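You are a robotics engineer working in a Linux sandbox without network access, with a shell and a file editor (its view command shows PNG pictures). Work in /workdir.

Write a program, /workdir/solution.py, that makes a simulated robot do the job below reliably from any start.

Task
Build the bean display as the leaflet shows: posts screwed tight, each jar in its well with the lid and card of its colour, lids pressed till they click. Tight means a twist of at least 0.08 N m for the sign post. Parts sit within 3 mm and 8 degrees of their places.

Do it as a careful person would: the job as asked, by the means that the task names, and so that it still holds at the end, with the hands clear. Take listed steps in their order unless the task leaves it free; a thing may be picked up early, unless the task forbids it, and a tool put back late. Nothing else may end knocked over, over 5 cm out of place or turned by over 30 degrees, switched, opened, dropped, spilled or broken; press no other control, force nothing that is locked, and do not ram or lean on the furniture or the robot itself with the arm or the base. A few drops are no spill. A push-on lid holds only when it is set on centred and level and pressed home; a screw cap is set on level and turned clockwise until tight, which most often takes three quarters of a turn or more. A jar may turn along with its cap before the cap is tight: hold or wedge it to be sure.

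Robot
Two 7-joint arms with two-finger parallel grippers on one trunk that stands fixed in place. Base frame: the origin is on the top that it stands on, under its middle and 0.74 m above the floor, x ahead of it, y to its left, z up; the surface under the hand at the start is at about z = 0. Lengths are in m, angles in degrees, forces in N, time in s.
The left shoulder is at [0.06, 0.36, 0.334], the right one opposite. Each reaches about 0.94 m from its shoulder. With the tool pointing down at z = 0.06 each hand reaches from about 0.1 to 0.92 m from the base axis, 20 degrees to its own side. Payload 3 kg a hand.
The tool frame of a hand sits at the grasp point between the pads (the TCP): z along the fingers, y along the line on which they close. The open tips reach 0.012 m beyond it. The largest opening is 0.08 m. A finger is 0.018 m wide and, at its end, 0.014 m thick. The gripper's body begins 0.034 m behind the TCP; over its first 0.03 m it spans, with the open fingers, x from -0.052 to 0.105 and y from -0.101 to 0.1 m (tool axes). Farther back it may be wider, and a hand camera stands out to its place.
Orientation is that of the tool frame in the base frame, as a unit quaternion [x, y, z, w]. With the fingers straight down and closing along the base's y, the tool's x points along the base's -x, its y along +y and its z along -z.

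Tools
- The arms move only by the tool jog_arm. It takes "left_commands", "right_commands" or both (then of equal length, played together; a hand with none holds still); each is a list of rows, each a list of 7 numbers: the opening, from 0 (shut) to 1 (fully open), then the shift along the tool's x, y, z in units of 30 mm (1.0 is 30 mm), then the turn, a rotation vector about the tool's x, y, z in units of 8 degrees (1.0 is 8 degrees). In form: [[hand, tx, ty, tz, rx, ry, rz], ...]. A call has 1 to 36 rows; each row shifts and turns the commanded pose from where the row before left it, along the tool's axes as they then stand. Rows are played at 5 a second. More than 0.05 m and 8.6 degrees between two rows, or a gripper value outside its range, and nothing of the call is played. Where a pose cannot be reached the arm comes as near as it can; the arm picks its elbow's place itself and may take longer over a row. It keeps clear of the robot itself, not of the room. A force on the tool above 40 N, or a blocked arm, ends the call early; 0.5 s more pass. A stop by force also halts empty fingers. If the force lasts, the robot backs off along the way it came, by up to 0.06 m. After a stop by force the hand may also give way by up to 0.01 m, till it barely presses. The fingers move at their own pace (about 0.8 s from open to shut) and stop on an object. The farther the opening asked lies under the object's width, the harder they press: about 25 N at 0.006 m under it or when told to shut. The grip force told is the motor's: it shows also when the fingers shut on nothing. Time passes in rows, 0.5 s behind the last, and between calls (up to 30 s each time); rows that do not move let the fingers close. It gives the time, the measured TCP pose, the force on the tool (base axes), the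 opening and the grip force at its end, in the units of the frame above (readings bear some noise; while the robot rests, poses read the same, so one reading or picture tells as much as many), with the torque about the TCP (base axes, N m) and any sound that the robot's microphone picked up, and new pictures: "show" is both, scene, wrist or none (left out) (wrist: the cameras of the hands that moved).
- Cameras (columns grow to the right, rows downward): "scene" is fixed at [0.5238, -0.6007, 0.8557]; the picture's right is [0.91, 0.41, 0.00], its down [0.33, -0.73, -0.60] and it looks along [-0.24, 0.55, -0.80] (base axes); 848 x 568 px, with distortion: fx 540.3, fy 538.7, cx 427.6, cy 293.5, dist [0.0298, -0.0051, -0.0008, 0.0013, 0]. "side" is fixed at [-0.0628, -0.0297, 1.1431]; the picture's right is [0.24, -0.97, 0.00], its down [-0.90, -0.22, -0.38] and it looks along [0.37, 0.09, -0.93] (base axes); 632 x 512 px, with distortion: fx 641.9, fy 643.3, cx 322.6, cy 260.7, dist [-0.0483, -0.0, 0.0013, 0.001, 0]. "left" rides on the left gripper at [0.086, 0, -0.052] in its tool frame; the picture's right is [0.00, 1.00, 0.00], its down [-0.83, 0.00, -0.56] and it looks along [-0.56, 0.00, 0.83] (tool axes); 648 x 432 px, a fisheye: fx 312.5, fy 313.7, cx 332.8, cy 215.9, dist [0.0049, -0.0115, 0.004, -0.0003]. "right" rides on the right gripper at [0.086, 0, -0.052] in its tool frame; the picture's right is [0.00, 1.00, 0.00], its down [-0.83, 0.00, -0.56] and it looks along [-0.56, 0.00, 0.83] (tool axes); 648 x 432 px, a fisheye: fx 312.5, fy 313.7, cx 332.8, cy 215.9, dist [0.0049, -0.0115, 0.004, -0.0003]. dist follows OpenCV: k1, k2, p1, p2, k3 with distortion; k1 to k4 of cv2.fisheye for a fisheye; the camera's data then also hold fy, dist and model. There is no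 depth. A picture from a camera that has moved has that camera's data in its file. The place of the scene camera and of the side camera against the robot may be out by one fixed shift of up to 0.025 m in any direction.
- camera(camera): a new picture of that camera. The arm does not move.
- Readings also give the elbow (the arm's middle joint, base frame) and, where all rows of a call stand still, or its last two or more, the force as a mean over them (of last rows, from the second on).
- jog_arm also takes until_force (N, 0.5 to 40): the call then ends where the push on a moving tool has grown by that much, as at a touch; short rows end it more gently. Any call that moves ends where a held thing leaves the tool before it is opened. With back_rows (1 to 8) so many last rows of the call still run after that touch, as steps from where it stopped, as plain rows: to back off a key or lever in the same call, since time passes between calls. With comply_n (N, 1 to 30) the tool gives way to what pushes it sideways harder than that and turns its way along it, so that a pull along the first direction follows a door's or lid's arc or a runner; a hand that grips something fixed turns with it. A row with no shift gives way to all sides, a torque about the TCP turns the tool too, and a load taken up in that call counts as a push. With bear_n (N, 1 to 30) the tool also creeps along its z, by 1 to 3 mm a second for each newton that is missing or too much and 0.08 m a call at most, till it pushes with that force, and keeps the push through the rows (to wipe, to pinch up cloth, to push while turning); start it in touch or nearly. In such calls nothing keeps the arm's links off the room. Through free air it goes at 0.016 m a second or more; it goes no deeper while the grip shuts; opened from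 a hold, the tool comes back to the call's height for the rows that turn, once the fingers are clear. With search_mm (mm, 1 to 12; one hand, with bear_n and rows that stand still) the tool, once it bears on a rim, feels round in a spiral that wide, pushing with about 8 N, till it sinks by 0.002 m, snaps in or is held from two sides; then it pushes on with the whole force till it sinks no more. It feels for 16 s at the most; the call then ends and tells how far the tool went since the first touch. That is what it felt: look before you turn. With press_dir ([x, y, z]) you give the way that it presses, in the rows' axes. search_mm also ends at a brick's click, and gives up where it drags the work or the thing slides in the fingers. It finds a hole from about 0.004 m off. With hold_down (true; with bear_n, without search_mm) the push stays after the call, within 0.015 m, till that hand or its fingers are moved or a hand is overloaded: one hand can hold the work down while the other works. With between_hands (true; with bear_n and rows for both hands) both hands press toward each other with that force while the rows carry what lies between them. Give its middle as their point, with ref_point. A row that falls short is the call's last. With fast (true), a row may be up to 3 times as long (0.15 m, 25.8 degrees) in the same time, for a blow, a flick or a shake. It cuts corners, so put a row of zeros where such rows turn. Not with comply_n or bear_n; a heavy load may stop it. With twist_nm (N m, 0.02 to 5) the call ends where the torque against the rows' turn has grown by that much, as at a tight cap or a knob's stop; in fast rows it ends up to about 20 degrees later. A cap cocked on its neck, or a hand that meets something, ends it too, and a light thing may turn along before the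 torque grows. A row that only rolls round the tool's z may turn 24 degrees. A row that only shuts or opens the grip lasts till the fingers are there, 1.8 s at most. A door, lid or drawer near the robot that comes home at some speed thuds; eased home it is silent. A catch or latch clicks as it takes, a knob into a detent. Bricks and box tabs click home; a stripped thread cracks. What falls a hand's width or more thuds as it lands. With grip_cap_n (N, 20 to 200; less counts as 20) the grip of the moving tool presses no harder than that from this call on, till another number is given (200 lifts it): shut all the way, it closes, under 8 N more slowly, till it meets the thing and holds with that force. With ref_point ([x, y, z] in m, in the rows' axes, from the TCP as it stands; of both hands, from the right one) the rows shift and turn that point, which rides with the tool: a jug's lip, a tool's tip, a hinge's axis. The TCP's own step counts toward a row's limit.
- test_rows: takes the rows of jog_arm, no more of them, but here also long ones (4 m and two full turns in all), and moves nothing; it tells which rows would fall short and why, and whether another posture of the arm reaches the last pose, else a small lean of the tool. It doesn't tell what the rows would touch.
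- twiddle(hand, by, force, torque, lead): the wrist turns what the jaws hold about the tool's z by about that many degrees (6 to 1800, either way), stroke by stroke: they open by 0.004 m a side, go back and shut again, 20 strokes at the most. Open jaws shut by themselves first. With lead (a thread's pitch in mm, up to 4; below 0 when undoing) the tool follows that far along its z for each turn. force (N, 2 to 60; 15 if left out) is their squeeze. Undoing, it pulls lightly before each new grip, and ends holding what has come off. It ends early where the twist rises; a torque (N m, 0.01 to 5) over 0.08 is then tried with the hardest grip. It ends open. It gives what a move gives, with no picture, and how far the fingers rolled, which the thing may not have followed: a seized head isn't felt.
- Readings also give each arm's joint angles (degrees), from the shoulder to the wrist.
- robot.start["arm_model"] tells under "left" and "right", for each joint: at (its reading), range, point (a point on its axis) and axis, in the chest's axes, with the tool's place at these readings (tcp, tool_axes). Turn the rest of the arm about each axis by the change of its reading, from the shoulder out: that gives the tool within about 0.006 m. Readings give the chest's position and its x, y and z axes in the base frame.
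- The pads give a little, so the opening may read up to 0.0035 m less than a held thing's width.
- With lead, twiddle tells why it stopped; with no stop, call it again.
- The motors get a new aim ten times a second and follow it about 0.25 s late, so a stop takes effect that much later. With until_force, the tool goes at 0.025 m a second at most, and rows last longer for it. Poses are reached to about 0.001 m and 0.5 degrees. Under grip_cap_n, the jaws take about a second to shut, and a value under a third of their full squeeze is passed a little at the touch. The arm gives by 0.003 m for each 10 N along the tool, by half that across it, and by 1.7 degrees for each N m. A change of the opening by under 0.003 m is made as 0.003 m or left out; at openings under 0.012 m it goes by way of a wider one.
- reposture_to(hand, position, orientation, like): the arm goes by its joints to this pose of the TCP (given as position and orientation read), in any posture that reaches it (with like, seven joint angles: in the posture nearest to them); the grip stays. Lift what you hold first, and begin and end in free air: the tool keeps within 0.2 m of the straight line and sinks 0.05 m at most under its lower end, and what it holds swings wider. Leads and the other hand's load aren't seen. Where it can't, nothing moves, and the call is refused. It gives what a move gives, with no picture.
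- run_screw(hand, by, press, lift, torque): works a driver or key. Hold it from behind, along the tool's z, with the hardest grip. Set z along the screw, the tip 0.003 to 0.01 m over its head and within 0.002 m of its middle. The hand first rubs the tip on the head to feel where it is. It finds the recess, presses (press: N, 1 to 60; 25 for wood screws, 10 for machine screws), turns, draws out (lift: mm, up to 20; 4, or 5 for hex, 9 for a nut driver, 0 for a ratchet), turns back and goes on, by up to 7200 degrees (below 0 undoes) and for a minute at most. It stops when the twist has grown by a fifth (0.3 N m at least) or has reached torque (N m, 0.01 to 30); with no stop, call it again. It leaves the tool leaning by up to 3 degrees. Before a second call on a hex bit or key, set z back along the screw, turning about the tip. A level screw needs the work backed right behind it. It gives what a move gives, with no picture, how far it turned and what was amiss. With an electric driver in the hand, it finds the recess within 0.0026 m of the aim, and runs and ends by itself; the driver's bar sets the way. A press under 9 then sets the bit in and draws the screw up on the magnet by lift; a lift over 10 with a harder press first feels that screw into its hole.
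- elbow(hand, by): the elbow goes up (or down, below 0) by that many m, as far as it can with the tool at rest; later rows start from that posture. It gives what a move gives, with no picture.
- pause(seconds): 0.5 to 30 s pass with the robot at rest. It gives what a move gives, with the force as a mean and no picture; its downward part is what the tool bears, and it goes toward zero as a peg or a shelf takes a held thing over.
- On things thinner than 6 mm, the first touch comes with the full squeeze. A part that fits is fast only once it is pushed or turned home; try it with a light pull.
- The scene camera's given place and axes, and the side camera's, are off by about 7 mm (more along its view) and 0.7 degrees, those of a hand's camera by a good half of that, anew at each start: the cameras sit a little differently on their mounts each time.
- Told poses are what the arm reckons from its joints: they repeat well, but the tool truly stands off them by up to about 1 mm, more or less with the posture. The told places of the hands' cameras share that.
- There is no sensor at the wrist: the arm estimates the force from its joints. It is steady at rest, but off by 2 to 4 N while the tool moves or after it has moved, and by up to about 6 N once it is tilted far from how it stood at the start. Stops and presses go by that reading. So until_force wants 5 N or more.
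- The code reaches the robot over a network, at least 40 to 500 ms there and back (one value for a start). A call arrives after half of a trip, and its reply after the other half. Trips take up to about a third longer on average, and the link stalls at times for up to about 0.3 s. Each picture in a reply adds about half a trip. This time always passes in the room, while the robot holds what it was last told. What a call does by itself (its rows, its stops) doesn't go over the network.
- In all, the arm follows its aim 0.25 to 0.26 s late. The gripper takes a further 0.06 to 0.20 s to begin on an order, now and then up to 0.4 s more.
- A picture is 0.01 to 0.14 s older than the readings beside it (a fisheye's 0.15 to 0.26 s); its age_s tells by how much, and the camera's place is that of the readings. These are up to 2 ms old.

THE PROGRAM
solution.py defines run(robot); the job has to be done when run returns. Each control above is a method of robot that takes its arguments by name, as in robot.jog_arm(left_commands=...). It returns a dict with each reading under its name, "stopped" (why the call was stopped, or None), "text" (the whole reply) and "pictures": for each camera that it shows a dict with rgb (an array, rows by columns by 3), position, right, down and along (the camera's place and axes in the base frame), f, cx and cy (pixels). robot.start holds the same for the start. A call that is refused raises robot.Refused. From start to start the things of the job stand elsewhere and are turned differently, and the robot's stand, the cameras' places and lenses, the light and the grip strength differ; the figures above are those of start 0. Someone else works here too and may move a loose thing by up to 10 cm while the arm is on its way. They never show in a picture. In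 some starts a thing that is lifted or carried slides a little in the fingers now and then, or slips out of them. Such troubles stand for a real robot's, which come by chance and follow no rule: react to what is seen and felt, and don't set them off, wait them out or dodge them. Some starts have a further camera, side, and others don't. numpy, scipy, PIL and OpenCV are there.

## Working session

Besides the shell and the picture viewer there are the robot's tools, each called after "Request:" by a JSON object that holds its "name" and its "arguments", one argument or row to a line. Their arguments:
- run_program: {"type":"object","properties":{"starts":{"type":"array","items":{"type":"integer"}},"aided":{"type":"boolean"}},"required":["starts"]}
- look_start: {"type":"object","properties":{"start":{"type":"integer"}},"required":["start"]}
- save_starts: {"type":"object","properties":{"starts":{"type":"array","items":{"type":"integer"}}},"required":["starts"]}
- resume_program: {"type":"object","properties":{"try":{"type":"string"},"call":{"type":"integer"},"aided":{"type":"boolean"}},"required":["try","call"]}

Start 0 reads:
clock: 0.0
left_position: [0.3172, 0.4732, 0.3347]
left_orientation: [-0.001, 1.0, 0.0, 0.0]
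left_contact_force: [0.0, 0.0, 0.0]
left_moment: [0.0, 0.0, 0.0]
left_width: 0.08
left_grasp_force: 0.0
left_joint angles: [3.8, -56.1, -24.1, 160.6, -20.6, 74.0, -4.2]
left_elbow: [-0.158, 0.4081, 0.5731]
right_position: [0.5589, 0.0324, 0.3279]
right_orientation: [0.0, 1.0, -0.001, -0.001]
right_contact_force: [0.0, 0.0, 0.0]
right_moment: [0.0, 0.0, 0.0]
right_width: 0.08
right_grasp_force: 0.0
right_joint angles: [34.2, 15.3, 4.5, 98.9, -1.3, 65.9, 39.0]
right_elbow: [0.1911, -0.2629, 0.6171]
chest position: [-0.0, 0.0001, 0.3342]
chest axes: [[1.0, 0.0004, 0.0], [-0.0004, 1.0, 0.0], [0.0, 0.0, 1.0]]
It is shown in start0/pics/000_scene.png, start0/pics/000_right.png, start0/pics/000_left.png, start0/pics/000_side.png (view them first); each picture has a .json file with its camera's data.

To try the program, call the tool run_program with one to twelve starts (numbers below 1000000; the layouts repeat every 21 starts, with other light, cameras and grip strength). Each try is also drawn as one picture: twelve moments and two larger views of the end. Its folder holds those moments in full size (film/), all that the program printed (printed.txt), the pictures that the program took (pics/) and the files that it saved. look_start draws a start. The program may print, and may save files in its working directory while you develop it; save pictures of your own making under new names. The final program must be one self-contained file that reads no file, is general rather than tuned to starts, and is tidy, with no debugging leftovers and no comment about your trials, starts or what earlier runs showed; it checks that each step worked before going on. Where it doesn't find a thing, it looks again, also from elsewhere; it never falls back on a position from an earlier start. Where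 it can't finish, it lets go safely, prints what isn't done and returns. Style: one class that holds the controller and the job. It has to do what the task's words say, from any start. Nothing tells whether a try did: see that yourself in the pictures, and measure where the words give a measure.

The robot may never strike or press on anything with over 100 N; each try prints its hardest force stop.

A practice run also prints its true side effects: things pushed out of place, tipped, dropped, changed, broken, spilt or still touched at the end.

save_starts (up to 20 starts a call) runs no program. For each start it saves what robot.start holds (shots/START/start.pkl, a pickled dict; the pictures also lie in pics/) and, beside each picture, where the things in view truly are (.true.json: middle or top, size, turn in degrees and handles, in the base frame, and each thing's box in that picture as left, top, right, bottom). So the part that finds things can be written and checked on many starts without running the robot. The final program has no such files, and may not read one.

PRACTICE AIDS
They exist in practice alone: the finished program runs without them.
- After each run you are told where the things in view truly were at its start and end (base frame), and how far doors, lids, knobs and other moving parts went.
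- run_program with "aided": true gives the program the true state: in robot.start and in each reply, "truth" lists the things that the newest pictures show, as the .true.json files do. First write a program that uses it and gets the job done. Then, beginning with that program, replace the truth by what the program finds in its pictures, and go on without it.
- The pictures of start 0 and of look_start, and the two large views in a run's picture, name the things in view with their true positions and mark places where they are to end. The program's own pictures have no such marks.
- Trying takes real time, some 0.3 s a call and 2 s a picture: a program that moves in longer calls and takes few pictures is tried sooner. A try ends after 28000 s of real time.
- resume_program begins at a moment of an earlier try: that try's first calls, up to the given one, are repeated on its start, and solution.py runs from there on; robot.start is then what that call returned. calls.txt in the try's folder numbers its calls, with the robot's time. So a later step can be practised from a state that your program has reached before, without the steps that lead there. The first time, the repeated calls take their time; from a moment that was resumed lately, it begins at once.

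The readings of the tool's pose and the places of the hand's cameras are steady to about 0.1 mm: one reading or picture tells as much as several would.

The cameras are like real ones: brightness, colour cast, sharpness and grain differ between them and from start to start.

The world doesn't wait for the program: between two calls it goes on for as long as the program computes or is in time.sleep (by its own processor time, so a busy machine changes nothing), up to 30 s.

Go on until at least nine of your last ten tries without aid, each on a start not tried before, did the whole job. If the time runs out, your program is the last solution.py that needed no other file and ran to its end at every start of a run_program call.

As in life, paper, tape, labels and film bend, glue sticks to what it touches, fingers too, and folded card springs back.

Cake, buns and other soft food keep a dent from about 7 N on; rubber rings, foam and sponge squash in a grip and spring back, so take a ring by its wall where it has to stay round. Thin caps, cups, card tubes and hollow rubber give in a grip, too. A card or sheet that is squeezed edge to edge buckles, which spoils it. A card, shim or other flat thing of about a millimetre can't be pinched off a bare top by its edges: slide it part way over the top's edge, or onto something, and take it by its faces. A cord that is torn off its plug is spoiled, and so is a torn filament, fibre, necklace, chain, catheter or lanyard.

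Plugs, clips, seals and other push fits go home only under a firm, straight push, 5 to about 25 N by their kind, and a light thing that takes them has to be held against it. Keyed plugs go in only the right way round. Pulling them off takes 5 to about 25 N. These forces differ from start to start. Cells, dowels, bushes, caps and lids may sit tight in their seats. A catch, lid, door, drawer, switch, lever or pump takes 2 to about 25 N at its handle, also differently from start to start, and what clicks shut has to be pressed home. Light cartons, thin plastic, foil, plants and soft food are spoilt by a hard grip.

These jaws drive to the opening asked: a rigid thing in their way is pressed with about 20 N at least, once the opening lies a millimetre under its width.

```bash
cd /workdir; ls -laR . | head -50; cat start0/pics/*.json
```

```text
.:
total 16
drwxr-xr-x  4 agent agent 4096 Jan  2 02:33 .
drwxr-xr-x 22 root  root  4096 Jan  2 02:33 ..
drwxr-xr-x  2 agent agent 4096 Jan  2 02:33 pics
drwxr-xr-x  3 agent agent 4096 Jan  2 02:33 start0

./pics:
total 8
drwxr-xr-x 2 agent agent 4096 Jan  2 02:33 .
drwxr-xr-x 4 agent agent 4096 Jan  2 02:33 ..

./start0:
total 12
drwxr-xr-x 3 agent agent 4096 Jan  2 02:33 .
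drwxr-xr-x 4 agent agent 4096 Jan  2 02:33 ..
drwxr-xr-x 2 agent agent 4096 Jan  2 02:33 pics

./start0/pics:
total 1884
drwxr-xr-x 2 agent agent   4096 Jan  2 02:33 .
drwxr-xr-x 3 agent agent   4096 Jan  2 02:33 ..
-rw-r--r-- 1 agent agent    268 Jan  1  1970 000_left.json
-rw-r--r-- 1 agent agent 451865 Jan  1  1970 000_left.png
-rw-r--r-- 1 agent agent    271 Jan  1  1970 000_right.json
-rw-r--r-- 1 agent agent 449871 Jan  1  1970 000_right.png
-rw-r--r-- 1 agent agent    277 Jan  1  1970 000_scene.json
-rw-r--r-- 1 agent agent 575928 Jan  1  1970 000_scene.png
-rw-r--r-- 1 agent agent    274 Jan  1  1970 000_side.json
-rw-r--r-- 1 agent agent 417974 Jan  1  1970 000_side.png
{"position": [0.2315, 0.4726, 0.3861], "right": [-0.0021, 1.0, 0.001], "down": [0.826, 0.0012, 0.5637], "along": [0.5637, 0.0021, -0.826], "f": 312.5, "cx": 332.8, "cy": 215.9, "fy": 313.7, "dist": [0.0049, -0.0115, 0.004, -0.0003], "model": "fisheye", "age_s": 0.209}{"position": [0.472, 0.0334, 0.3803], "right": [0.0002, 1.0, -0.0003], "down": [0.8269, 0.0001, 0.5624], "along": [0.5624, -0.0004, -0.8269], "f": 312.5, "cx": 332.8, "cy": 215.9, "fy": 313.7, "dist": [0.0049, -0.0115, 0.004, -0.0003], "model": "fisheye", "age_s": 0.211}{"position": [0.5238, -0.6007, 0.8557], "right": [0.9135, 0.4068, 0.0], "down": [0.3258, -0.7315, -0.5989], "along": [-0.2437, 0.5471, -0.8008], "f": 540.3, "cx": 427.6, "cy": 293.5, "fy": 538.7, "dist": [0.0298, -0.0051, -0.0008, 0.0013, 0], "model": "radial", "age_s": 0.089}{"position": [-0.0628, -0.0297, 1.1431], "right": [0.2369, -0.9715, 0.0], "down": [-0.9003, -0.2195, -0.3758], "along": [0.3651, 0.089, -0.9267], "f": 641.9, "cx": 322.6, "cy": 260.7, "fy": 643.3, "dist": [-0.0483, -0.0, 0.0013, 0.001, 0], "model": "radial", "age_s": 0.095}
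```

View /workdir/start0/pics/000_scene.png

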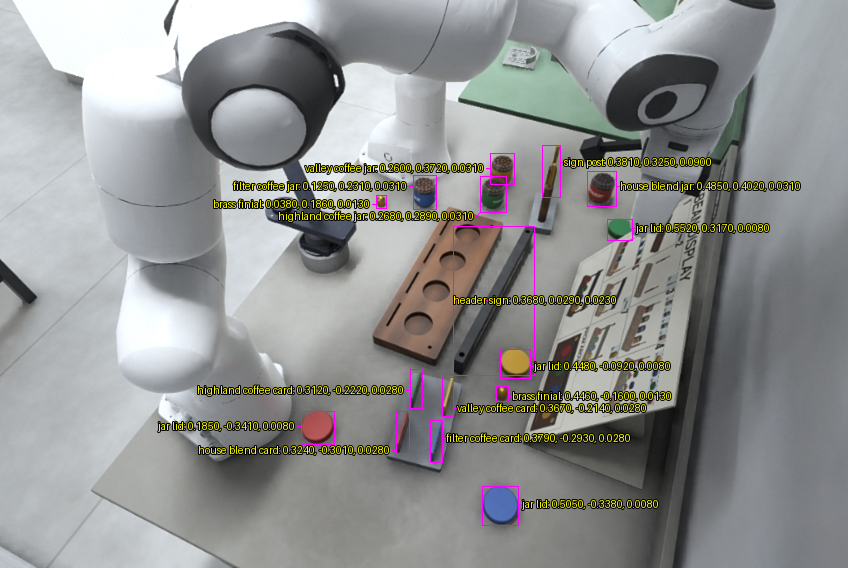

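View /workdir/start0/pics/000_right.png

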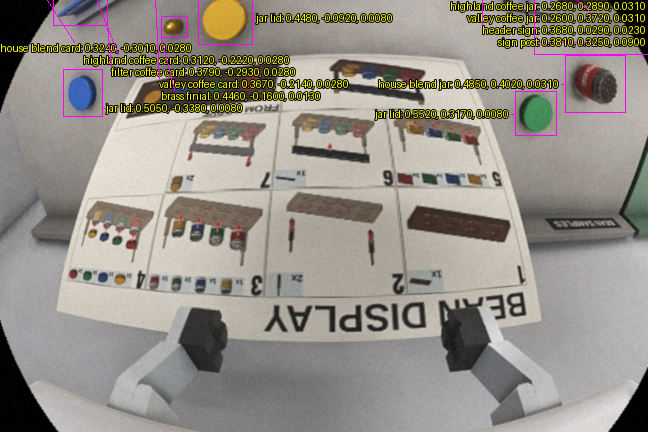

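View /workdir/start0/pics/000_left.png

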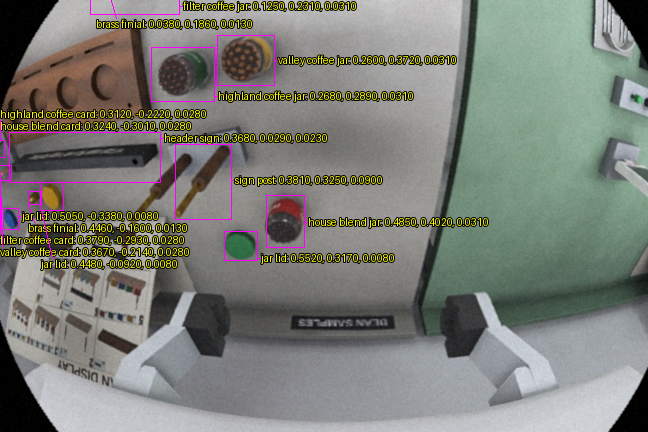

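View /workdir/start0/pics/000_side.png

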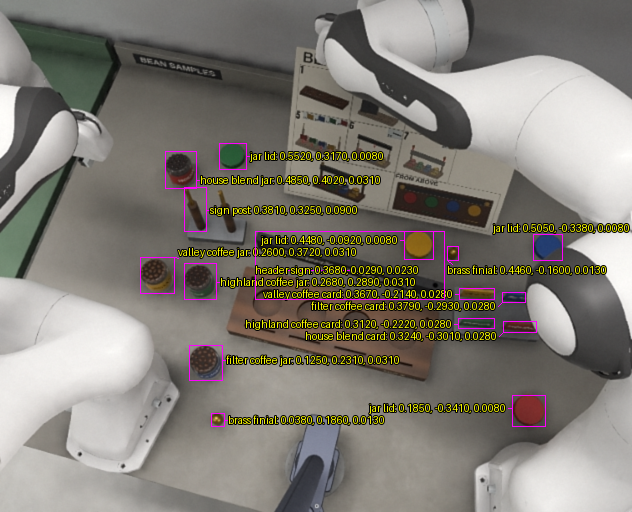

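Request:
{"name": "save_starts", "arguments": {
  "starts": [0,1,2,3,4,5,6,7,8,9,10,11,12,13,14,15,16,17,18,19]
}}

```text
shots/0: start.pkl, pics/000_scene.true.json, pics/000_right.true.json, pics/000_left.true.json, pics/000_side.true.json
shots/1: start.pkl, pics/000_scene.true.json, pics/000_right.true.json, pics/000_left.true.json, pics/000_side.true.json
shots/2: start.pkl, pics/000_scene.true.json, pics/000_right.true.json, pics/000_left.true.json, pics/000_side.true.json
shots/3: start.pkl, pics/000_scene.true.json, pics/000_right.true.json, pics/000_left.true.json, pics/000_side.true.json
shots/4: start.pkl, pics/000_scene.true.json, pics/000_right.true.json, pics/000_left.true.json, pics/000_side.true.json
shots/5: start.pkl, pics/000_scene.true.json, pics/000_right.true.json, pics/000_left.true.json, pics/000_side.true.json
shots/6: start.pkl, pics/000_scene.true.json, pics/000_right.true.json, pics/000_left.true.json, pics/000_side.true.json
shots/7: start.pkl, pics/000_scene.true.json, pics/000_right.true.json, pics/000_left.true.json, pics/000_side.true.json
shots/8: start.pkl, pics/000_scene.true.json, pics/000_right.true.json, pics/000_left.true.json, pics/000_side.true.json
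shots/9: start.pkl, pics/000_scene.true.json, pics/000_right.true.json, pics/000_left.true.json, pics/000_side.true.json
shots/10: start.pkl, pics/000_scene.true.json, pics/000_right.true.json, pics/000_left.true.json, pics/000_side.true.json
shots/11: start.pkl, pics/000_scene.true.json, pics/000_right.true.json, pics/000_left.true.json, pics/000_side.true.json
shots/12: start.pkl, pics/000_scene.true.json, pics/000_right.true.json, pics/000_left.true.json, pics/000_side.true.json
shots/13: start.pkl, pics/000_scene.true.json, pics/000_right.true.json, pics/000_left.true.json, pics/000_side.true.json
shots/14: start.pkl, pics/000_scene.true.json, pics/000_right.true.json, pics/000_left.true.json, pics/000_side.true.json
shots/15: start.pkl, pics/000_scene.true.json, pics/000_right.true.json, pics/000_left.true.json, pics/000_side.true.json
shots/16: start.pkl, pics/000_scene.true.json, pics/000_right.true.json, pics/000_left.true.json, pics/000_side.true.json
shots/17: start.pkl, pics/000_scene.true.json, pics/000_right.true.json, pics/000_left.true.json, pics/000_side.true.json
shots/18: start.pkl, pics/000_scene.true.json, pics/000_right.true.json, pics/000_left.true.json, pics/000_side.true.json
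shots/19: start.pkl, pics/000_scene.true.json, pics/000_right.true.json, pics/000_left.true.json, pics/000_side.true.json
```

```bash
cd /workdir; nproc; free -g; python3 -c "
import sys,numpy,scipy,cv2,PIL;print(sys.version,numpy.__version__,scipy.__version__,cv2.__version__,PIL.__version__)"; pip list 2>/dev/null | head -50; ls -R shots | head -40
```

```text
2
               total        used        free      shared  buff/cache   available
Mem:               3           0           3           0           0           3
Swap:              0           0           0
3.13.15 (main, Aug  5 2026, 12:25:43) [GCC 15.3.0] 2.3.5 1.16.1 4.12.0 12.3.0
shots:
0
1
10
11
12
13
14
15
16
17
18
19
2
3
4
5
6
7
8
9

shots/0:
pics
start.pkl

shots/0/pics:
000_left.json
000_left.png
000_left.true.json
000_right.json
000_right.png
000_right.true.json
000_scene.json
000_scene.png
000_scene.true.json
000_side.json
000_side.png
000_side.true.json
```

```bash
cd /workdir; cat shots/0/pics/000_scene.true.json; echo; cat shots/0/pics/000_side.true.json | head -c 1500; python3 -c "
import pickle
d=pickle.load(open('shots/0/start.pkl','rb'))
for k,v in d.items():
    if k=='pictures':
        for n,p in v.items(): print(n,{a:(b if a!='rgb' else b.shape) for a,b in p.items()})
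    else: print(k,v)
"
```

```text
{"time_s": 0.0, "things": [{"name": "house blend jar", "centre": [0.485, 0.402, 0.031], "size": [0.051, 0.051, 0.062], "yaw": -29.0, "tilt": 0, "foot_top_z": [0.0, 0.062], "box": [587, 171, 616, 206]}, {"name": "house blend card", "centre": [0.324, -0.301, 0.028], "size": [0.056, 0.004, 0.046], "yaw": -81.0, "tilt": 0, "foot_top_z": [0.005, 0.051], "box": [396, 411, 409, 453]}, {"name": "highland coffee jar", "centre": [0.268, 0.289, 0.031], "size": [0.051, 0.051, 0.062], "yaw": -107.0, "tilt": 0, "foot_top_z": [0.0, 0.062], "box": [480, 176, 506, 212]}, {"name": "highland coffee card", "centre": [0.312, -0.222, 0.028], "size": [0.056, 0.004, 0.046], "yaw": -81.0, "tilt": 0, "foot_top_z": [0.005, 0.051], "box": [410, 369, 422, 408]}, {"name": "filter coffee jar", "centre": [0.125, 0.231, 0.031], "size": [0.051, 0.051, 0.062], "yaw": 135.0, "tilt": 0, "foot_top_z": [0.0, 0.062], "box": [413, 175, 436, 209]}, {"name": "filter coffee card", "centre": [0.379, -0.293, 0.028], "size": [0.056, 0.004, 0.046], "yaw": -81.0, "tilt": 0, "foot_top_z": [0.005, 0.051], "box": [430, 420, 442, 462]}, {"name": "valley coffee jar", "centre": [0.26, 0.372, 0.031], "size": [0.051, 0.051, 0.062], "yaw": 139.0, "tilt": 0, "foot_top_z": [0.0, 0.062], "box": [490, 153, 514, 184]}, {"name": "valley coffee card", "centre": [0.367, -0.214, 0.028], "size": [0.056, 0.004, 0.046], "yaw": -81.0, "tilt": 0, "foot_top_z": [0.005, 0.051], "box": [442, 377, 453, 416]}, {"name": "brass finial", "centre": [0.446, -0.16, 0.013], "size": [0.02, 0.02, 0.026], "yaw": 174.0, "tilt": 0, "foot_top_z": [0.0, 0.026], "box": [496, 386, 508, 401]}, {"name": "brass finial", "centre": [0.038, 0.186, 0.013], "size": [0.02, 0.02, 0.026], "yaw": 157.0, "tilt": 0, "foot_top_z": [0.0, 0.026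], "box": [376, 195, 386, 208]}, {"name": "header sign", "centre": [0.368, 0.029, 0.023], "size": [0.36, 0.018, 0.045], "yaw": -93.0, "tilt": 0, "foot_top_z": [0.0, 0.045], "box": [453, 226, 534, 375]}, {"name": "jar lid", "centre": [0.185, -0.341, 0.008], "size": [0.052, 0.052, 0.015], "yaw": 98.0, "tilt": 0, "foot_top_z": [0.0, 0.015], "box": [301, 411, 334, 444]}, {"name": "jar lid", "centre": [0.552, 0.317, 0.008], "size": [0.052, 0.052, 0.015], "yaw": 25.0, "tilt": 0, "foot_top_z": [0.0, 0.015], "box": [607, 219, 632, 240]}, {"name": "jar lid", "centre": [0.505, -0.338, 0.008], "size": [0.052, 0.052, 0.015], "yaw": -21.0, "tilt": 0, "foot_top_z": [0.0, 0.015], "box": [482, 486, 518, 525]}, {"name": "jar lid", "centre": [0.448, -0.092, 0.008], "size": [0.052, 0.052, 0.015], "yaw": -93.0, "tilt": 0, "foot_top_z": [0.0, 0.015], "box": [500, 349, 530, 378]}, {"name": "sign post", "centre": [0.381, 0.325, 0.09], "size": [0.018, 0.018, 0.163], "yaw": -82.0, "tilt": 0, "foot_top_z": [0.008, 0.171], "box": [542, 145, 560, 197]}]}
{"time_s": 0.0, "things": [{"name": "house blend jar", "centre": [0.485, 0.402, 0.031], "size": [0.051, 0.051, 0.062], "yaw": -29.0, "tilt": 0, "foot_top_z": [0.0, 0.062], "box": [165, 151, 196, 188]}, {"name": "house blend card", "centre": [0.324, -0.301, 0.028], "size": [0.056, 0.004, 0.046], "yaw": -81.0, "tilt": 0, "foot_top_z": [0.005, 0.051], "box": [503, 321, 536, 332]}, {"name": "highland coffee jar", "centre": [0.268, 0.289, 0.031], "size": [0.051, 0.051, 0.062], "yaw": -107.0, "tilt": 0, "foot_top_z": [0.0, 0.062], "box": [184, 263, 216, 299]}, {"name": "highland coffee card", "centre": [0.312, -0.222, 0.028], "size": [0.056, 0.004, 0.046], "yaw": -81.0, "tilt": 0, "foot_top_z": [0.005, 0.051], "box": [458, 318, 494, 328]}, {"name": "filter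 coffee jar", "centre": [0.125, 0.231, 0.031], "size": [0.051, 0.051, 0.062], "yaw": 135.0, "tilt": 0, "foot_top_z": [0.0, 0.062], "box": [189, 345, 222, 380]}, {"name": "filter coffee card", "centre": [0.379, -0.293, 0.028], "size": [0.056, 0.004, 0.046], "yaw": -81.0, "tilt": 0, "foot_top_z": [0.005, 0.051], "box": [502, 292, 525, 302]}, {"name": "valley coffee jar", "centre": [0.26, 0.372, 0.031], "size": [0.051, 0.051, 0.062], "yaw": 139.0, "tilt": 0, "foot_top_z": [0.0, 0.062], "box": [140, 257, 174, 293]}, {"name": "valley coffee card", "centre": [0.367, -0.214, 0.028], "size": [0.056, 0.004, 0.046], "yaw": -81.0, "tilt": 0, "foot_top_z": [0.005, 0.051], "box": [459, 288, 494, 299]}, {"name": "brass finial", "centre": [0.446stopped None
text clock: 0.0
left_position: [0.3172, 0.4732, 0.3347]
left_orientation: [-0.001, 1.0, 0.0, 0.0]
left_contact_force: [0.0, 0.0, 0.0]
left_moment: [0.0, 0.0, 0.0]
left_width: 0.08
left_grasp_force: 0.0
left_joint angles: [3.8, -56.1, -24.1, 160.6, -20.6, 74.0, -4.2]
left_elbow: [-0.158, 0.4081, 0.5731]
right_position: [0.5589, 0.0324, 0.3279]
right_orientation: [0.0, 1.0, -0.001, -0.001]
right_contact_force: [0.0, 0.0, 0.0]
right_moment: [0.0, 0.0, 0.0]
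right_width: 0.08
right_grasp_force: 0.0
right_joint angles: [34.2, 15.3, 4.5, 98.9, -1.3, 65.9, 39.0]
right_elbow: [0.1911, -0.2629, 0.6171]
chest position: [-0.0, 0.0001, 0.3342]
chest axes: [[1.0, 0.0004, 0.0], [-0.0004, 1.0, 0.0], [0.0, 0.0, 1.0]]
clock 0.0
left_position [0.3172, 0.4732, 0.3347]
left_orientation [-0.001, 1.0, 0.0, 0.0]
left_contact_force [0.0, 0.0, 0.0]
left_moment [0.0, 0.0, 0.0]
left_width 0.08
left_grasp_force 0.0
left_joint angles [3.8, -56.1, -24.1, 160.6, -20.6, 74.0, -4.2]
left_elbow [-0.158, 0.4081, 0.5731]
right_position [0.5589, 0.0324, 0.3279]
right_orientation [0.0, 1.0, -0.001, -0.001]
right_contact_force [0.0, 0.0, 0.0]
right_moment [0.0, 0.0, 0.0]
right_width 0.08
right_grasp_force 0.0
right_joint angles [34.2, 15.3, 4.5, 98.9, -1.3, 65.9, 39.0]
right_elbow [0.1911, -0.2629, 0.6171]
chest position [-0.0, 0.0001, 0.3342]
chest axes [[1.0, 0.0004, 0.0], [-0.0004, 1.0, 0.0], [0.0, 0.0, 1.0]]
scene {'position': array([ 0.5238, -0.6007,  0.8557]), 'right': array([0.9135, 0.4068, 0.    ]), 'down': array([ 0.3258, -0.7315, -0.5989]), 'along': array([-0.2437,  0.5471, -0.8008]), 'f': 540.3, 'cx': 427.6, 'cy': 293.5, 'fy': 538.7, 'dist': array([ 0.0298, -0.0051, -0.0008,  0.0013,  0.    ]), 'model': 'radial', 'age_s': 0.089, 'rgb': (568, 848, 3)}
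right {'position': array([0.472 , 0.0334, 0.3803]), 'right': array([ 2.e-04,  1.e+00, -3.e-04]), 'down': array([8.269e-01, 1.000e-04, 5.624e-01]), 'along': array([ 5.624e-01, -4.000e-04, -8.269e-01]), 'f': 312.5, 'cx': 332.8, 'cy': 215.9, 'fy': 313.7, 'dist': array([ 0.0049, -0.0115,  0.004 , -0.0003]), 'model': 'fisheye', 'age_s': 0.211, 'rgb': (432, 648, 3)}
left {'position': array([0.2315, 0.4726, 0.3861]), 'right': array([-0.0021,  1.    ,  0.001 ]), 'down': array([0.826 , 0.0012, 0.5637]), 'along': array([ 0.5637,  0.0021, -0.826 ]), 'f': 312.5, 'cx': 332.8, 'cy': 215.9, 'fy': 313.7, 'dist': array([ 0.0049, -0.0115,  0.004 , -0.0003]), 'model': 'fisheye', 'age_s': 0.209, 'rgb': (432, 648, 3)}
side {'position': array([-0.0628, -0.0297,  1.1431]), 'right': array([ 0.2369, -0.9715,  0.    ]), 'down': array([-0.9003, -0.2195, -0.3758]), 'along': array([ 0.3651,  0.089 , -0.9267]), 'f': 641.9, 'cx': 322.6, 'cy': 260.7, 'fy': 643.3, 'dist': array([-0.0483, -0.    ,  0.0013,  0.001 ,  0.    ]), 'model': 'radial', 'age_s': 0.095, 'rgb': (512, 632, 3)}
arm_model {'left': {'at': [3.78, -56.13, -24.07, 160.62, -20.62, 74.05, -4.22], 'range': [[-164.0, 164.0], [-99.0, 99.0], [-164.0, 164.0], [6.0, 174.0], [-164.0, 164.0], [-33.0, 179.0], [-209.0, 119.0]], 'point': [[0.06, 0.36, 0.0], [0.06, 0.36, 0.0], [-0.2018, 0.3773, 0.1762], [-0.1577, 0.4081, 0.2387], [0.2295, 0.4664, 0.2076], [0.2295, 0.4664, 0.2076], [0.3173, 0.473, 0.1007]], 'axis': [[0.0, 0.0, -1.0], [0.066, 0.9978, 0.0], [0.8285, -0.0548, -0.5574], [-0.1666, 0.926, -0.3387], [-0.9589, -0.0722, 0.2743], [-0.0751, 0.9972, 0.0], [-0.0006, 0.0, 1.0]], 'slides': [False, False, False, False, False, False, False], 'tcp': [0.3174, 0.473, 0.0007], 'tool_axes': [[-1.0, -0.0016, -0.0006], [-0.0016, 1.0, 0.0], [0.0006, 0.0, -1.0]]},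 'right': {'at': [34.16, 15.33, 4.48, 98.88, -1.31, 65.92, 39.04], 'range': [[-164.0, 164.0], [-99.0, 99.0], [-164.0, 164.0], [6.0, 174.0], [-164.0, 164.0], [-33.0, 179.0], [-209.0, 119.0]], 'point': [[0.06, -0.36, 0.0], [0.06, -0.36, 0.0], [0.1291, -0.3131, 0.3048], [0.1911, -0.2632, 0.2831], [0.4908, -0.0229, 0.2011], [0.4908, -0.0229, 0.2011], [0.559, 0.0324, 0.094]], 'axis': [[0.0, 0.0, 1.0], [-0.5615, 0.8275, 0.0], [0.2187, 0.1484, 0.9644], [-0.6222, 0.7826, 0.0207], [0.7089, 0.5744, -0.4093], [-0.6296, 0.7769, -0.0002], [-0.001, -0.001, -1.0]], 'slides': [False, False, False, False, False, False, False], 'tcp': [0.5589, 0.0323, -0.006], 'tool_axes': [[-1.0, 0.0003, 0.001], [0.0003, 1.0, -0.001], [-0.001, -0.001, -1.0]]}}
```

Request:
{"name": "save_starts", "arguments": {
  "starts": [20,21,22,23,24,25,26,27,28,29,30,31,32,33,34,35,36,37,38,39]
}}

```text
shots/20: start.pkl, pics/000_scene.true.json, pics/000_right.true.json, pics/000_left.true.json, pics/000_side.true.json
shots/21: start.pkl, pics/000_scene.true.json, pics/000_right.true.json, pics/000_left.true.json, pics/000_side.true.json
shots/22: start.pkl, pics/000_scene.true.json, pics/000_right.true.json, pics/000_left.true.json, pics/000_side.true.json
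shots/23: start.pkl, pics/000_scene.true.json, pics/000_right.true.json, pics/000_left.true.json, pics/000_side.true.json
shots/24: start.pkl, pics/000_scene.true.json, pics/000_right.true.json, pics/000_left.true.json, pics/000_side.true.json
shots/25: start.pkl, pics/000_scene.true.json, pics/000_right.true.json, pics/000_left.true.json, pics/000_side.true.json
shots/26: start.pkl, pics/000_scene.true.json, pics/000_right.true.json, pics/000_left.true.json, pics/000_side.true.json
shots/27: start.pkl, pics/000_scene.true.json, pics/000_right.true.json, pics/000_left.true.json, pics/000_side.true.json
shots/28: start.pkl, pics/000_scene.true.json, pics/000_right.true.json, pics/000_left.true.json, pics/000_side.true.json
shots/29: start.pkl, pics/000_scene.true.json, pics/000_right.true.json, pics/000_left.true.json, pics/000_side.true.json
shots/30: start.pkl, pics/000_scene.true.json, pics/000_right.true.json, pics/000_left.true.json, pics/000_side.true.json
shots/31: start.pkl, pics/000_scene.true.json, pics/000_right.true.json, pics/000_left.true.json, pics/000_side.true.json
shots/32: start.pkl, pics/000_scene.true.json, pics/000_right.true.json, pics/000_left.true.json, pics/000_side.true.json
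shots/33: start.pkl, pics/000_scene.true.json, pics/000_right.true.json, pics/000_left.true.json, pics/000_side.true.json
shots/34: start.pkl, pics/000_scene.true.json, pics/000_right.true.json, pics/000_left.true.json, pics/000_side.true.json
shots/35: start.pkl, pics/000_scene.true.json, pics/000_right.true.json, pics/000_left.true.json, pics/000_side.true.json
shots/36: start.pkl, pics/000_scene.true.json, pics/000_right.true.json, pics/000_left.true.json, pics/000_side.true.json
shots/37: start.pkl, pics/000_scene.true.json, pics/000_right.true.json, pics/000_left.true.json, pics/000_side.true.json
shots/38: start.pkl, pics/000_scene.true.json, pics/000_right.true.json, pics/000_left.true.json, pics/000_side.true.json
shots/39: start.pkl, pics/000_scene.true.json, pics/000_right.true.json, pics/000_left.true.json, pics/000_side.true.json
```

```bash
cd /workdir; mkdir -p dev/out; cat > dev/montage.py <<'E'
import pickle,cv2,numpy as np,sys
def load(s): return pickle.load(open(f'/workdir/shots/{s}/start.pkl','rb'))
if __name__=='__main__':
    cam=sys.argv[1]; ss=[int(a) for a in sys.argv[3:]]
    ims=[]
    for s in ss:
        d=load(s)
        if cam not in d['pictures']: continue
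        im=d['pictures'][cam]['rgb'][...,::-1].copy()
        im=cv2.resize(im,(660,440))
        cv2.putText(im,str(s),(5,25),0,0.8,(0,0,255),2)
        ims.append(im)
    while len(ims)%3: ims.append(np.zeros_like(ims[0]))
    cv2.imwrite(sys.argv[2],np.vstack([np.hstack(ims[i:i+3]) for i in range(0,len(ims),3)]))
E
python3 dev/montage.py scene dev/out/m1.png 0 1 2 3 4 5 6 7 8;python3 dev/montage.py scene dev/out/m2.png 9 10 11 12 13 14 15 16 17; python3 dev/montage.py scene dev/out/m3.png 18 19 20 21 22 23 24 25 26
python3 -c "
import pickle
for s in range(40):
    d=pickle.load(open(f'shots/{s}/start.pkl','rb'))
    p=d['pictures']
    print(s,{n:(q['rgb'].shape[:2],round(q['f'])) for n,q in p.items()},p['scene']['position'],d['left_position'],d['right_position'],d['chest position'], d['arm_model']['left']['point'][0])
"
```

```text
0 {'scene': ((568, 848), 540), 'right': ((432, 648), 312), 'left': ((432, 648), 312), 'side': ((512, 632), 642)} [ 0.5238 -0.6007  0.8557] [0.3172, 0.4732, 0.3347] [0.5589, 0.0324, 0.3279] [-0.0, 0.0001, 0.3342] [0.06, 0.36, 0.0]
1 {'scene': ((568, 848), 585), 'right': ((432, 648), 312), 'left': ((432, 648), 312), 'side': ((512, 632), 601)} [-0.1879  0.3104  0.8102] [0.6702, 0.0503, 0.2663] [0.5556, -0.3983, 0.3084] [0.0, -0.0, 0.3339] [0.06, 0.36, 0.0]
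2 {'scene': ((568, 848), 373), 'right': ((432, 648), 312), 'left': ((432, 648), 312), 'side': ((512, 632), 659)} [-0.0967 -0.0309  0.8578] [0.6207, 0.06, 0.3157] [0.4613, -0.3364, 0.249] [-0.0, -0.0001, 0.3339] [0.06, 0.36, 0.0]
3 {'scene': ((568, 848), 599), 'right': ((432, 648), 312), 'left': ((432, 648), 312), 'side': ((512, 632), 659)} [-0.0427  0.054   1.0341] [0.5233, 0.1987, 0.2587] [0.5732, -0.3601, 0.2587] [-0.0, -0.0, 0.334] [0.06, 0.36, 0.0]
4 {'scene': ((568, 848), 574), 'right': ((432, 648), 312), 'left': ((432, 648), 312), 'side': ((512, 632), 562)} [-0.1114  0.236   0.9161] [0.6432, 0.1947, 0.2456] [0.5103, -0.3152, 0.2853] [0.0001, -0.0, 0.3339] [0.06, 0.36, 0.0]
5 {'scene': ((568, 848), 555), 'right': ((432, 648), 312), 'left': ((432, 648), 312), 'side': ((512, 632), 658)} [-0.2139  0.214   0.9272] [0.5799, 0.1766, 0.298] [0.5426, -0.3153, 0.3274] [0.0, -0.0001, 0.3341] [0.06, 0.36, 0.0]
6 {'scene': ((568, 848), 607), 'right': ((432, 648), 312), 'left': ((432, 648), 312), 'side': ((512, 632), 602)} [ 0.2991 -0.6726  0.9247] [0.5212, 0.2179, 0.3088] [0.5523, -0.2178, 0.3485] [-0.0001, 0.0001, 0.3341] [0.06, 0.36, 0.0]
7 {'scene': ((568, 848), 701), 'right': ((432, 648), 312), 'left': ((432, 648), 312), 'side': ((512, 632), 511)} [0.3651 0.6371 0.6903] [0.5969, 0.0243, 0.3125] [0.4932, -0.4023, 0.2844] [0.0, 0.0001, 0.3341] [0.06, 0.36, 0.0]
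8 {'scene': ((568, 848), 565), 'right': ((432, 648), 312), 'left': ((432, 648), 312), 'side': ((512, 632), 497)} [0.0965 0.7225 0.7231] [0.541, 0.3775, 0.3] [0.6843, -0.1281, 0.3433] [0.0001, 0.0001, 0.3341] [0.06, 0.36, 0.0]
9 {'scene': ((568, 848), 745), 'right': ((432, 648), 312), 'left': ((432, 648), 312), 'side': ((512, 632), 524)} [0.4307 0.7339 0.7266] [0.5542, 0.3798, 0.262] [0.552, -0.0449, 0.323] [0.0, 0.0001, 0.3339] [0.06, 0.36, 0.0]
10 {'scene': ((568, 848), 668), 'right': ((432, 648), 312), 'left': ((432, 648), 312), 'side': ((512, 632), 547)} [0.4785 0.6494 0.6496] [0.6122, 0.2174, 0.2566] [0.5331, -0.2227, 0.3292] [-0.0, -0.0001, 0.334] [0.06, 0.36, 0.0]
11 {'scene': ((568, 848), 591), 'right': ((432, 648), 312), 'left': ((432, 648), 312), 'side': ((512, 632), 648)} [ 0.473  -0.4813  0.9112] [0.3298, 0.4535, 0.323] [0.5525, 0.1105, 0.2994] [0.0001, 0.0001, 0.3339] [0.06, 0.36, 0.0]
12 {'scene': ((568, 848), 553), 'right': ((432, 648), 312), 'left': ((432, 648), 312), 'side': ((512, 632), 447)} [ 0.2732 -0.6933  0.8772] [0.568, 0.0502, 0.2541] [0.486, -0.4311, 0.3316] [-0.0, -0.0, 0.334] [0.06, 0.36, 0.0]
13 {'scene': ((568, 848), 720), 'right': ((432, 648), 312), 'left': ((432, 648), 312), 'side': ((512, 632), 508)} [0.061  0.7716 0.6382] [0.5024, 0.4457, 0.2722] [0.6166, -0.1313, 0.3422] [0.0001, 0.0, 0.334] [0.06, 0.36, 0.0]
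14 {'scene': ((568, 848), 584), 'right': ((432, 648), 312), 'left': ((432, 648), 312), 'side': ((512, 632), 494)} [0.3619 0.5889 0.7115] [0.5952, 0.1304, 0.3278] [0.4948, -0.3607, 0.2857] [0.0001, -0.0, 0.3341] [0.06, 0.36, 0.0]
15 {'scene': ((568, 848), 779), 'right': ((432, 648), 312), 'left': ((432, 648), 312), 'side': ((512, 632), 497)} [-0.9973  1.4431  1.3889] [0.3792, 0.5802, 0.2793] [0.6229, 0.0455, 0.2686] [-0.0001, -0.0001, 0.3339] [0.06, 0.36, 0.0]
16 {'scene': ((568, 848), 779), 'right': ((432, 648), 312), 'left': ((432, 648), 312), 'side': ((512, 632), 567)} [0.5437 0.5904 0.7594] [0.6527, 0.132, 0.2802] [0.4933, -0.4364, 0.2624] [-0.0001, 0.0, 0.3339] [0.06, 0.36, 0.0]
17 {'scene': ((568, 848), 692), 'right': ((432, 648), 312), 'left': ((432, 648), 312), 'side': ((512, 632), 575)} [0.0689 0.8271 0.6429] [0.3873, 0.4896, 0.3414] [0.5222, 0.0296, 0.2702] [0.0001, -0.0, 0.334] [0.06, 0.36, 0.0]
18 {'scene': ((568, 848), 609), 'right': ((432, 648), 312), 'left': ((432, 648), 312), 'side': ((512, 632), 451)} [ 0.3822 -0.6766  0.9308] [0.508, 0.3887, 0.2475] [0.5995, -0.0909, 0.2932] [0.0, 0.0001, 0.334] [0.06, 0.36, 0.0]
19 {'scene': ((568, 848), 651), 'right': ((432, 648), 312), 'left': ((432, 648), 312), 'side': ((512, 632), 565)} [0.0966 0.8551 0.6391] [0.413, 0.4911, 0.3543] [0.5188, -0.0018, 0.2447] [-0.0, 0.0001, 0.3341] [0.06, 0.36, 0.0]
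20 {'scene': ((568, 848), 595), 'right': ((432, 648), 312), 'left': ((432, 648), 312), 'side': ((512, 632), 591)} [ 0.5647 -0.5977  0.8312] [0.4601, 0.4628, 0.3464] [0.6095, -0.1073, 0.2798] [0.0001, -0.0001, 0.334] [0.06, 0.36, 0.0]
21 {'scene': ((568, 848), 730), 'right': ((432, 648), 312), 'left': ((432, 648), 312), 'side': ((512, 632), 490)} [0.1439 0.8036 0.8413] [0.4675, 0.4819, 0.319] [0.5344, 0.0937, 0.3468] [0.0002, -0.0001, 0.334] [0.06, 0.36, 0.0]
22 {'scene': ((568, 848), 779), 'right': ((432, 648), 312), 'left': ((432, 648), 312), 'side': ((512, 632), 595)} [0.4337 0.4498 0.8361] [0.598, 0.0296, 0.3393] [0.5575, -0.3966, 0.2451] [0.0, 0.0002, 0.334] [0.06, 0.36, 0.0]
23 {'scene': ((568, 848), 779), 'right': ((432, 648), 312), 'left': ((432, 648), 312), 'side': ((512, 632), 563)} [0.3778 0.8185 0.8501] [0.5576, 0.0503, 0.3337] [0.4379, -0.3273, 0.2851] [0.0001, -0.0001, 0.3342] [0.06, 0.36, 0.0]
24 {'scene': ((568, 848), 605), 'right': ((432, 648), 312), 'left': ((432, 648), 312), 'side': ((512, 632), 485)} [0.3046 0.5931 0.7934] [0.4711, 0.2035, 0.3496] [0.5731, -0.3601, 0.2409] [-0.0001, -0.0, 0.334] [0.06, 0.36, 0.0]
25 {'scene': ((568, 848), 560), 'right': ((432, 648), 312), 'left': ((432, 648), 312), 'side': ((512, 632), 454)} [-0.1881  0.2781  0.8438] [0.5516, 0.0969, 0.2517] [0.5803, -0.348, 0.2866] [-0.0001, -0.0, 0.3338] [0.06, 0.36, 0.0]
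26 {'scene': ((568, 848), 776), 'right': ((432, 648), 312), 'left': ((432, 648), 312), 'side': ((512, 632), 520)} [0.434  0.5987 0.7007] [0.6509, 0.1552, 0.2839] [0.5, -0.3112, 0.3417] [0.0, 0.0001, 0.334] [0.06, 0.36, 0.0]
27 {'scene': ((568, 848), 612), 'right': ((432, 648), 312), 'left': ((432, 648), 312), 'side': ((512, 632), 583)} [0.1792 0.6402 0.693 ] [0.5359, 0.2741, 0.2852] [0.5708, -0.2841, 0.337] [-0.0001, -0.0002, 0.3337] [0.06, 0.36, 0.0]
28 {'scene': ((568, 848), 596), 'right': ((432, 648), 312), 'left': ((432, 648), 312), 'side': ((512, 632), 375)} [0.3378 0.6481 0.7026] [0.6264, 0.0237, 0.276] [0.524, -0.4195, 0.3501] [0.0001, -0.0001, 0.334] [0.06, 0.36, 0.0]
29 {'scene': ((568, 848), 779), 'right': ((432, 648), 312), 'left': ((432, 648), 312), 'side': ((512, 632), 447)} [0.3812 0.7557 1.2673] [0.5721, 0.3997, 0.2644] [0.5535, -0.0836, 0.347] [0.0001, -0.0002, 0.3339] [0.06, 0.36, 0.0]
30 {'scene': ((568, 848), 405), 'right': ((432, 648), 312), 'left': ((432, 648), 312), 'side': ((512, 632), 483)} [-0.0894 -0.0018  0.8581] [0.5051, 0.3879, 0.2692] [0.5852, -0.1202, 0.2914] [0.0, -0.0001, 0.3341] [0.06, 0.36, 0.0]
31 {'scene': ((568, 848), 638), 'right': ((432, 648), 312), 'left': ((432, 648), 312), 'side': ((512, 632), 600)} [ 0.0647 -0.7018  0.7292] [0.5273, 0.2918, 0.257] [0.4909, -0.1928, 0.2449] [-0.0001, -0.0001, 0.334] [0.06, 0.36, 0.0]
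32 {'scene': ((568, 848), 587), 'right': ((432, 648), 312), 'left': ((432, 648), 312), 'side': ((512, 632), 610)} [ 0.5713 -0.5098  0.8483] [0.3506, 0.4669, 0.261] [0.5068, 0.0837, 0.3271] [0.0001, 0.0, 0.334] [0.06, 0.36, 0.0]
33 {'scene': ((568, 848), 762), 'right': ((432, 648), 312), 'left': ((432, 648), 312), 'side': ((512, 632), 577)} [0.4707 0.5777 0.6117] [0.5538, 0.0803, 0.2655] [0.4784, -0.3648, 0.2455] [-0.0001, -0.0001, 0.3341] [0.06, 0.36, 0.0]
34 {'scene': ((568, 848), 346), 'right': ((432, 648), 312), 'left': ((432, 648), 312), 'side': ((512, 632), 533)} [-0.0899 -0.0098  0.8582] [0.55, 0.3857, 0.2652] [0.5432, -0.0413, 0.2847] [-0.0001, 0.0001, 0.3339] [0.06, 0.36, 0.0]
35 {'scene': ((568, 848), 654), 'right': ((432, 648), 312), 'left': ((432, 648), 312), 'side': ((512, 632), 561)} [-0.1202  0.1873  0.9303] [0.5517, 0.1965, 0.3453] [0.4458, -0.2812, 0.3304] [-0.0001, -0.0001, 0.3341] [0.06, 0.36, 0.0]
36 {'scene': ((568, 848), 665), 'right': ((432, 648), 312), 'left': ((432, 648), 312), 'side': ((512, 632), 582)} [ 0.5632 -0.3618  0.8036] [0.4249, 0.5075, 0.3541] [0.599, 0.1095, 0.294] [-0.0001, 0.0001, 0.3342] [0.06, 0.36, 0.0]
37 {'scene': ((568, 848), 779), 'right': ((432, 648), 312), 'left': ((432, 648), 312), 'side': ((512, 632), 580)} [0.5399 0.5883 0.7473] [0.6318, 0.0882, 0.2539] [0.3965, -0.3792, 0.3241] [-0.0001, 0.0002, 0.3339] [0.06, 0.36, 0.0]
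38 {'scene': ((568, 848), 615), 'right': ((432, 648), 312), 'left': ((432, 648), 312), 'side': ((512, 632), 609)} [ 0.5277 -0.4944  0.9263] [0.3855, 0.5503, 0.2708] [0.5682, 0.0736, 0.2973] [-0.0, 0.0, 0.3342] [0.06, 0.36, 0.0]
39 {'scene': ((568, 848), 779), 'right': ((432, 648), 312), 'left': ((432, 648), 312), 'side': ((512, 632), 514)} [0.5911 0.5874 1.2589] [0.4892, 0.3527, 0.2627] [0.5793, -0.1948, 0.3078] [-0.0001, 0.0001, 0.3341] [0.06, 0.36, 0.0]
```

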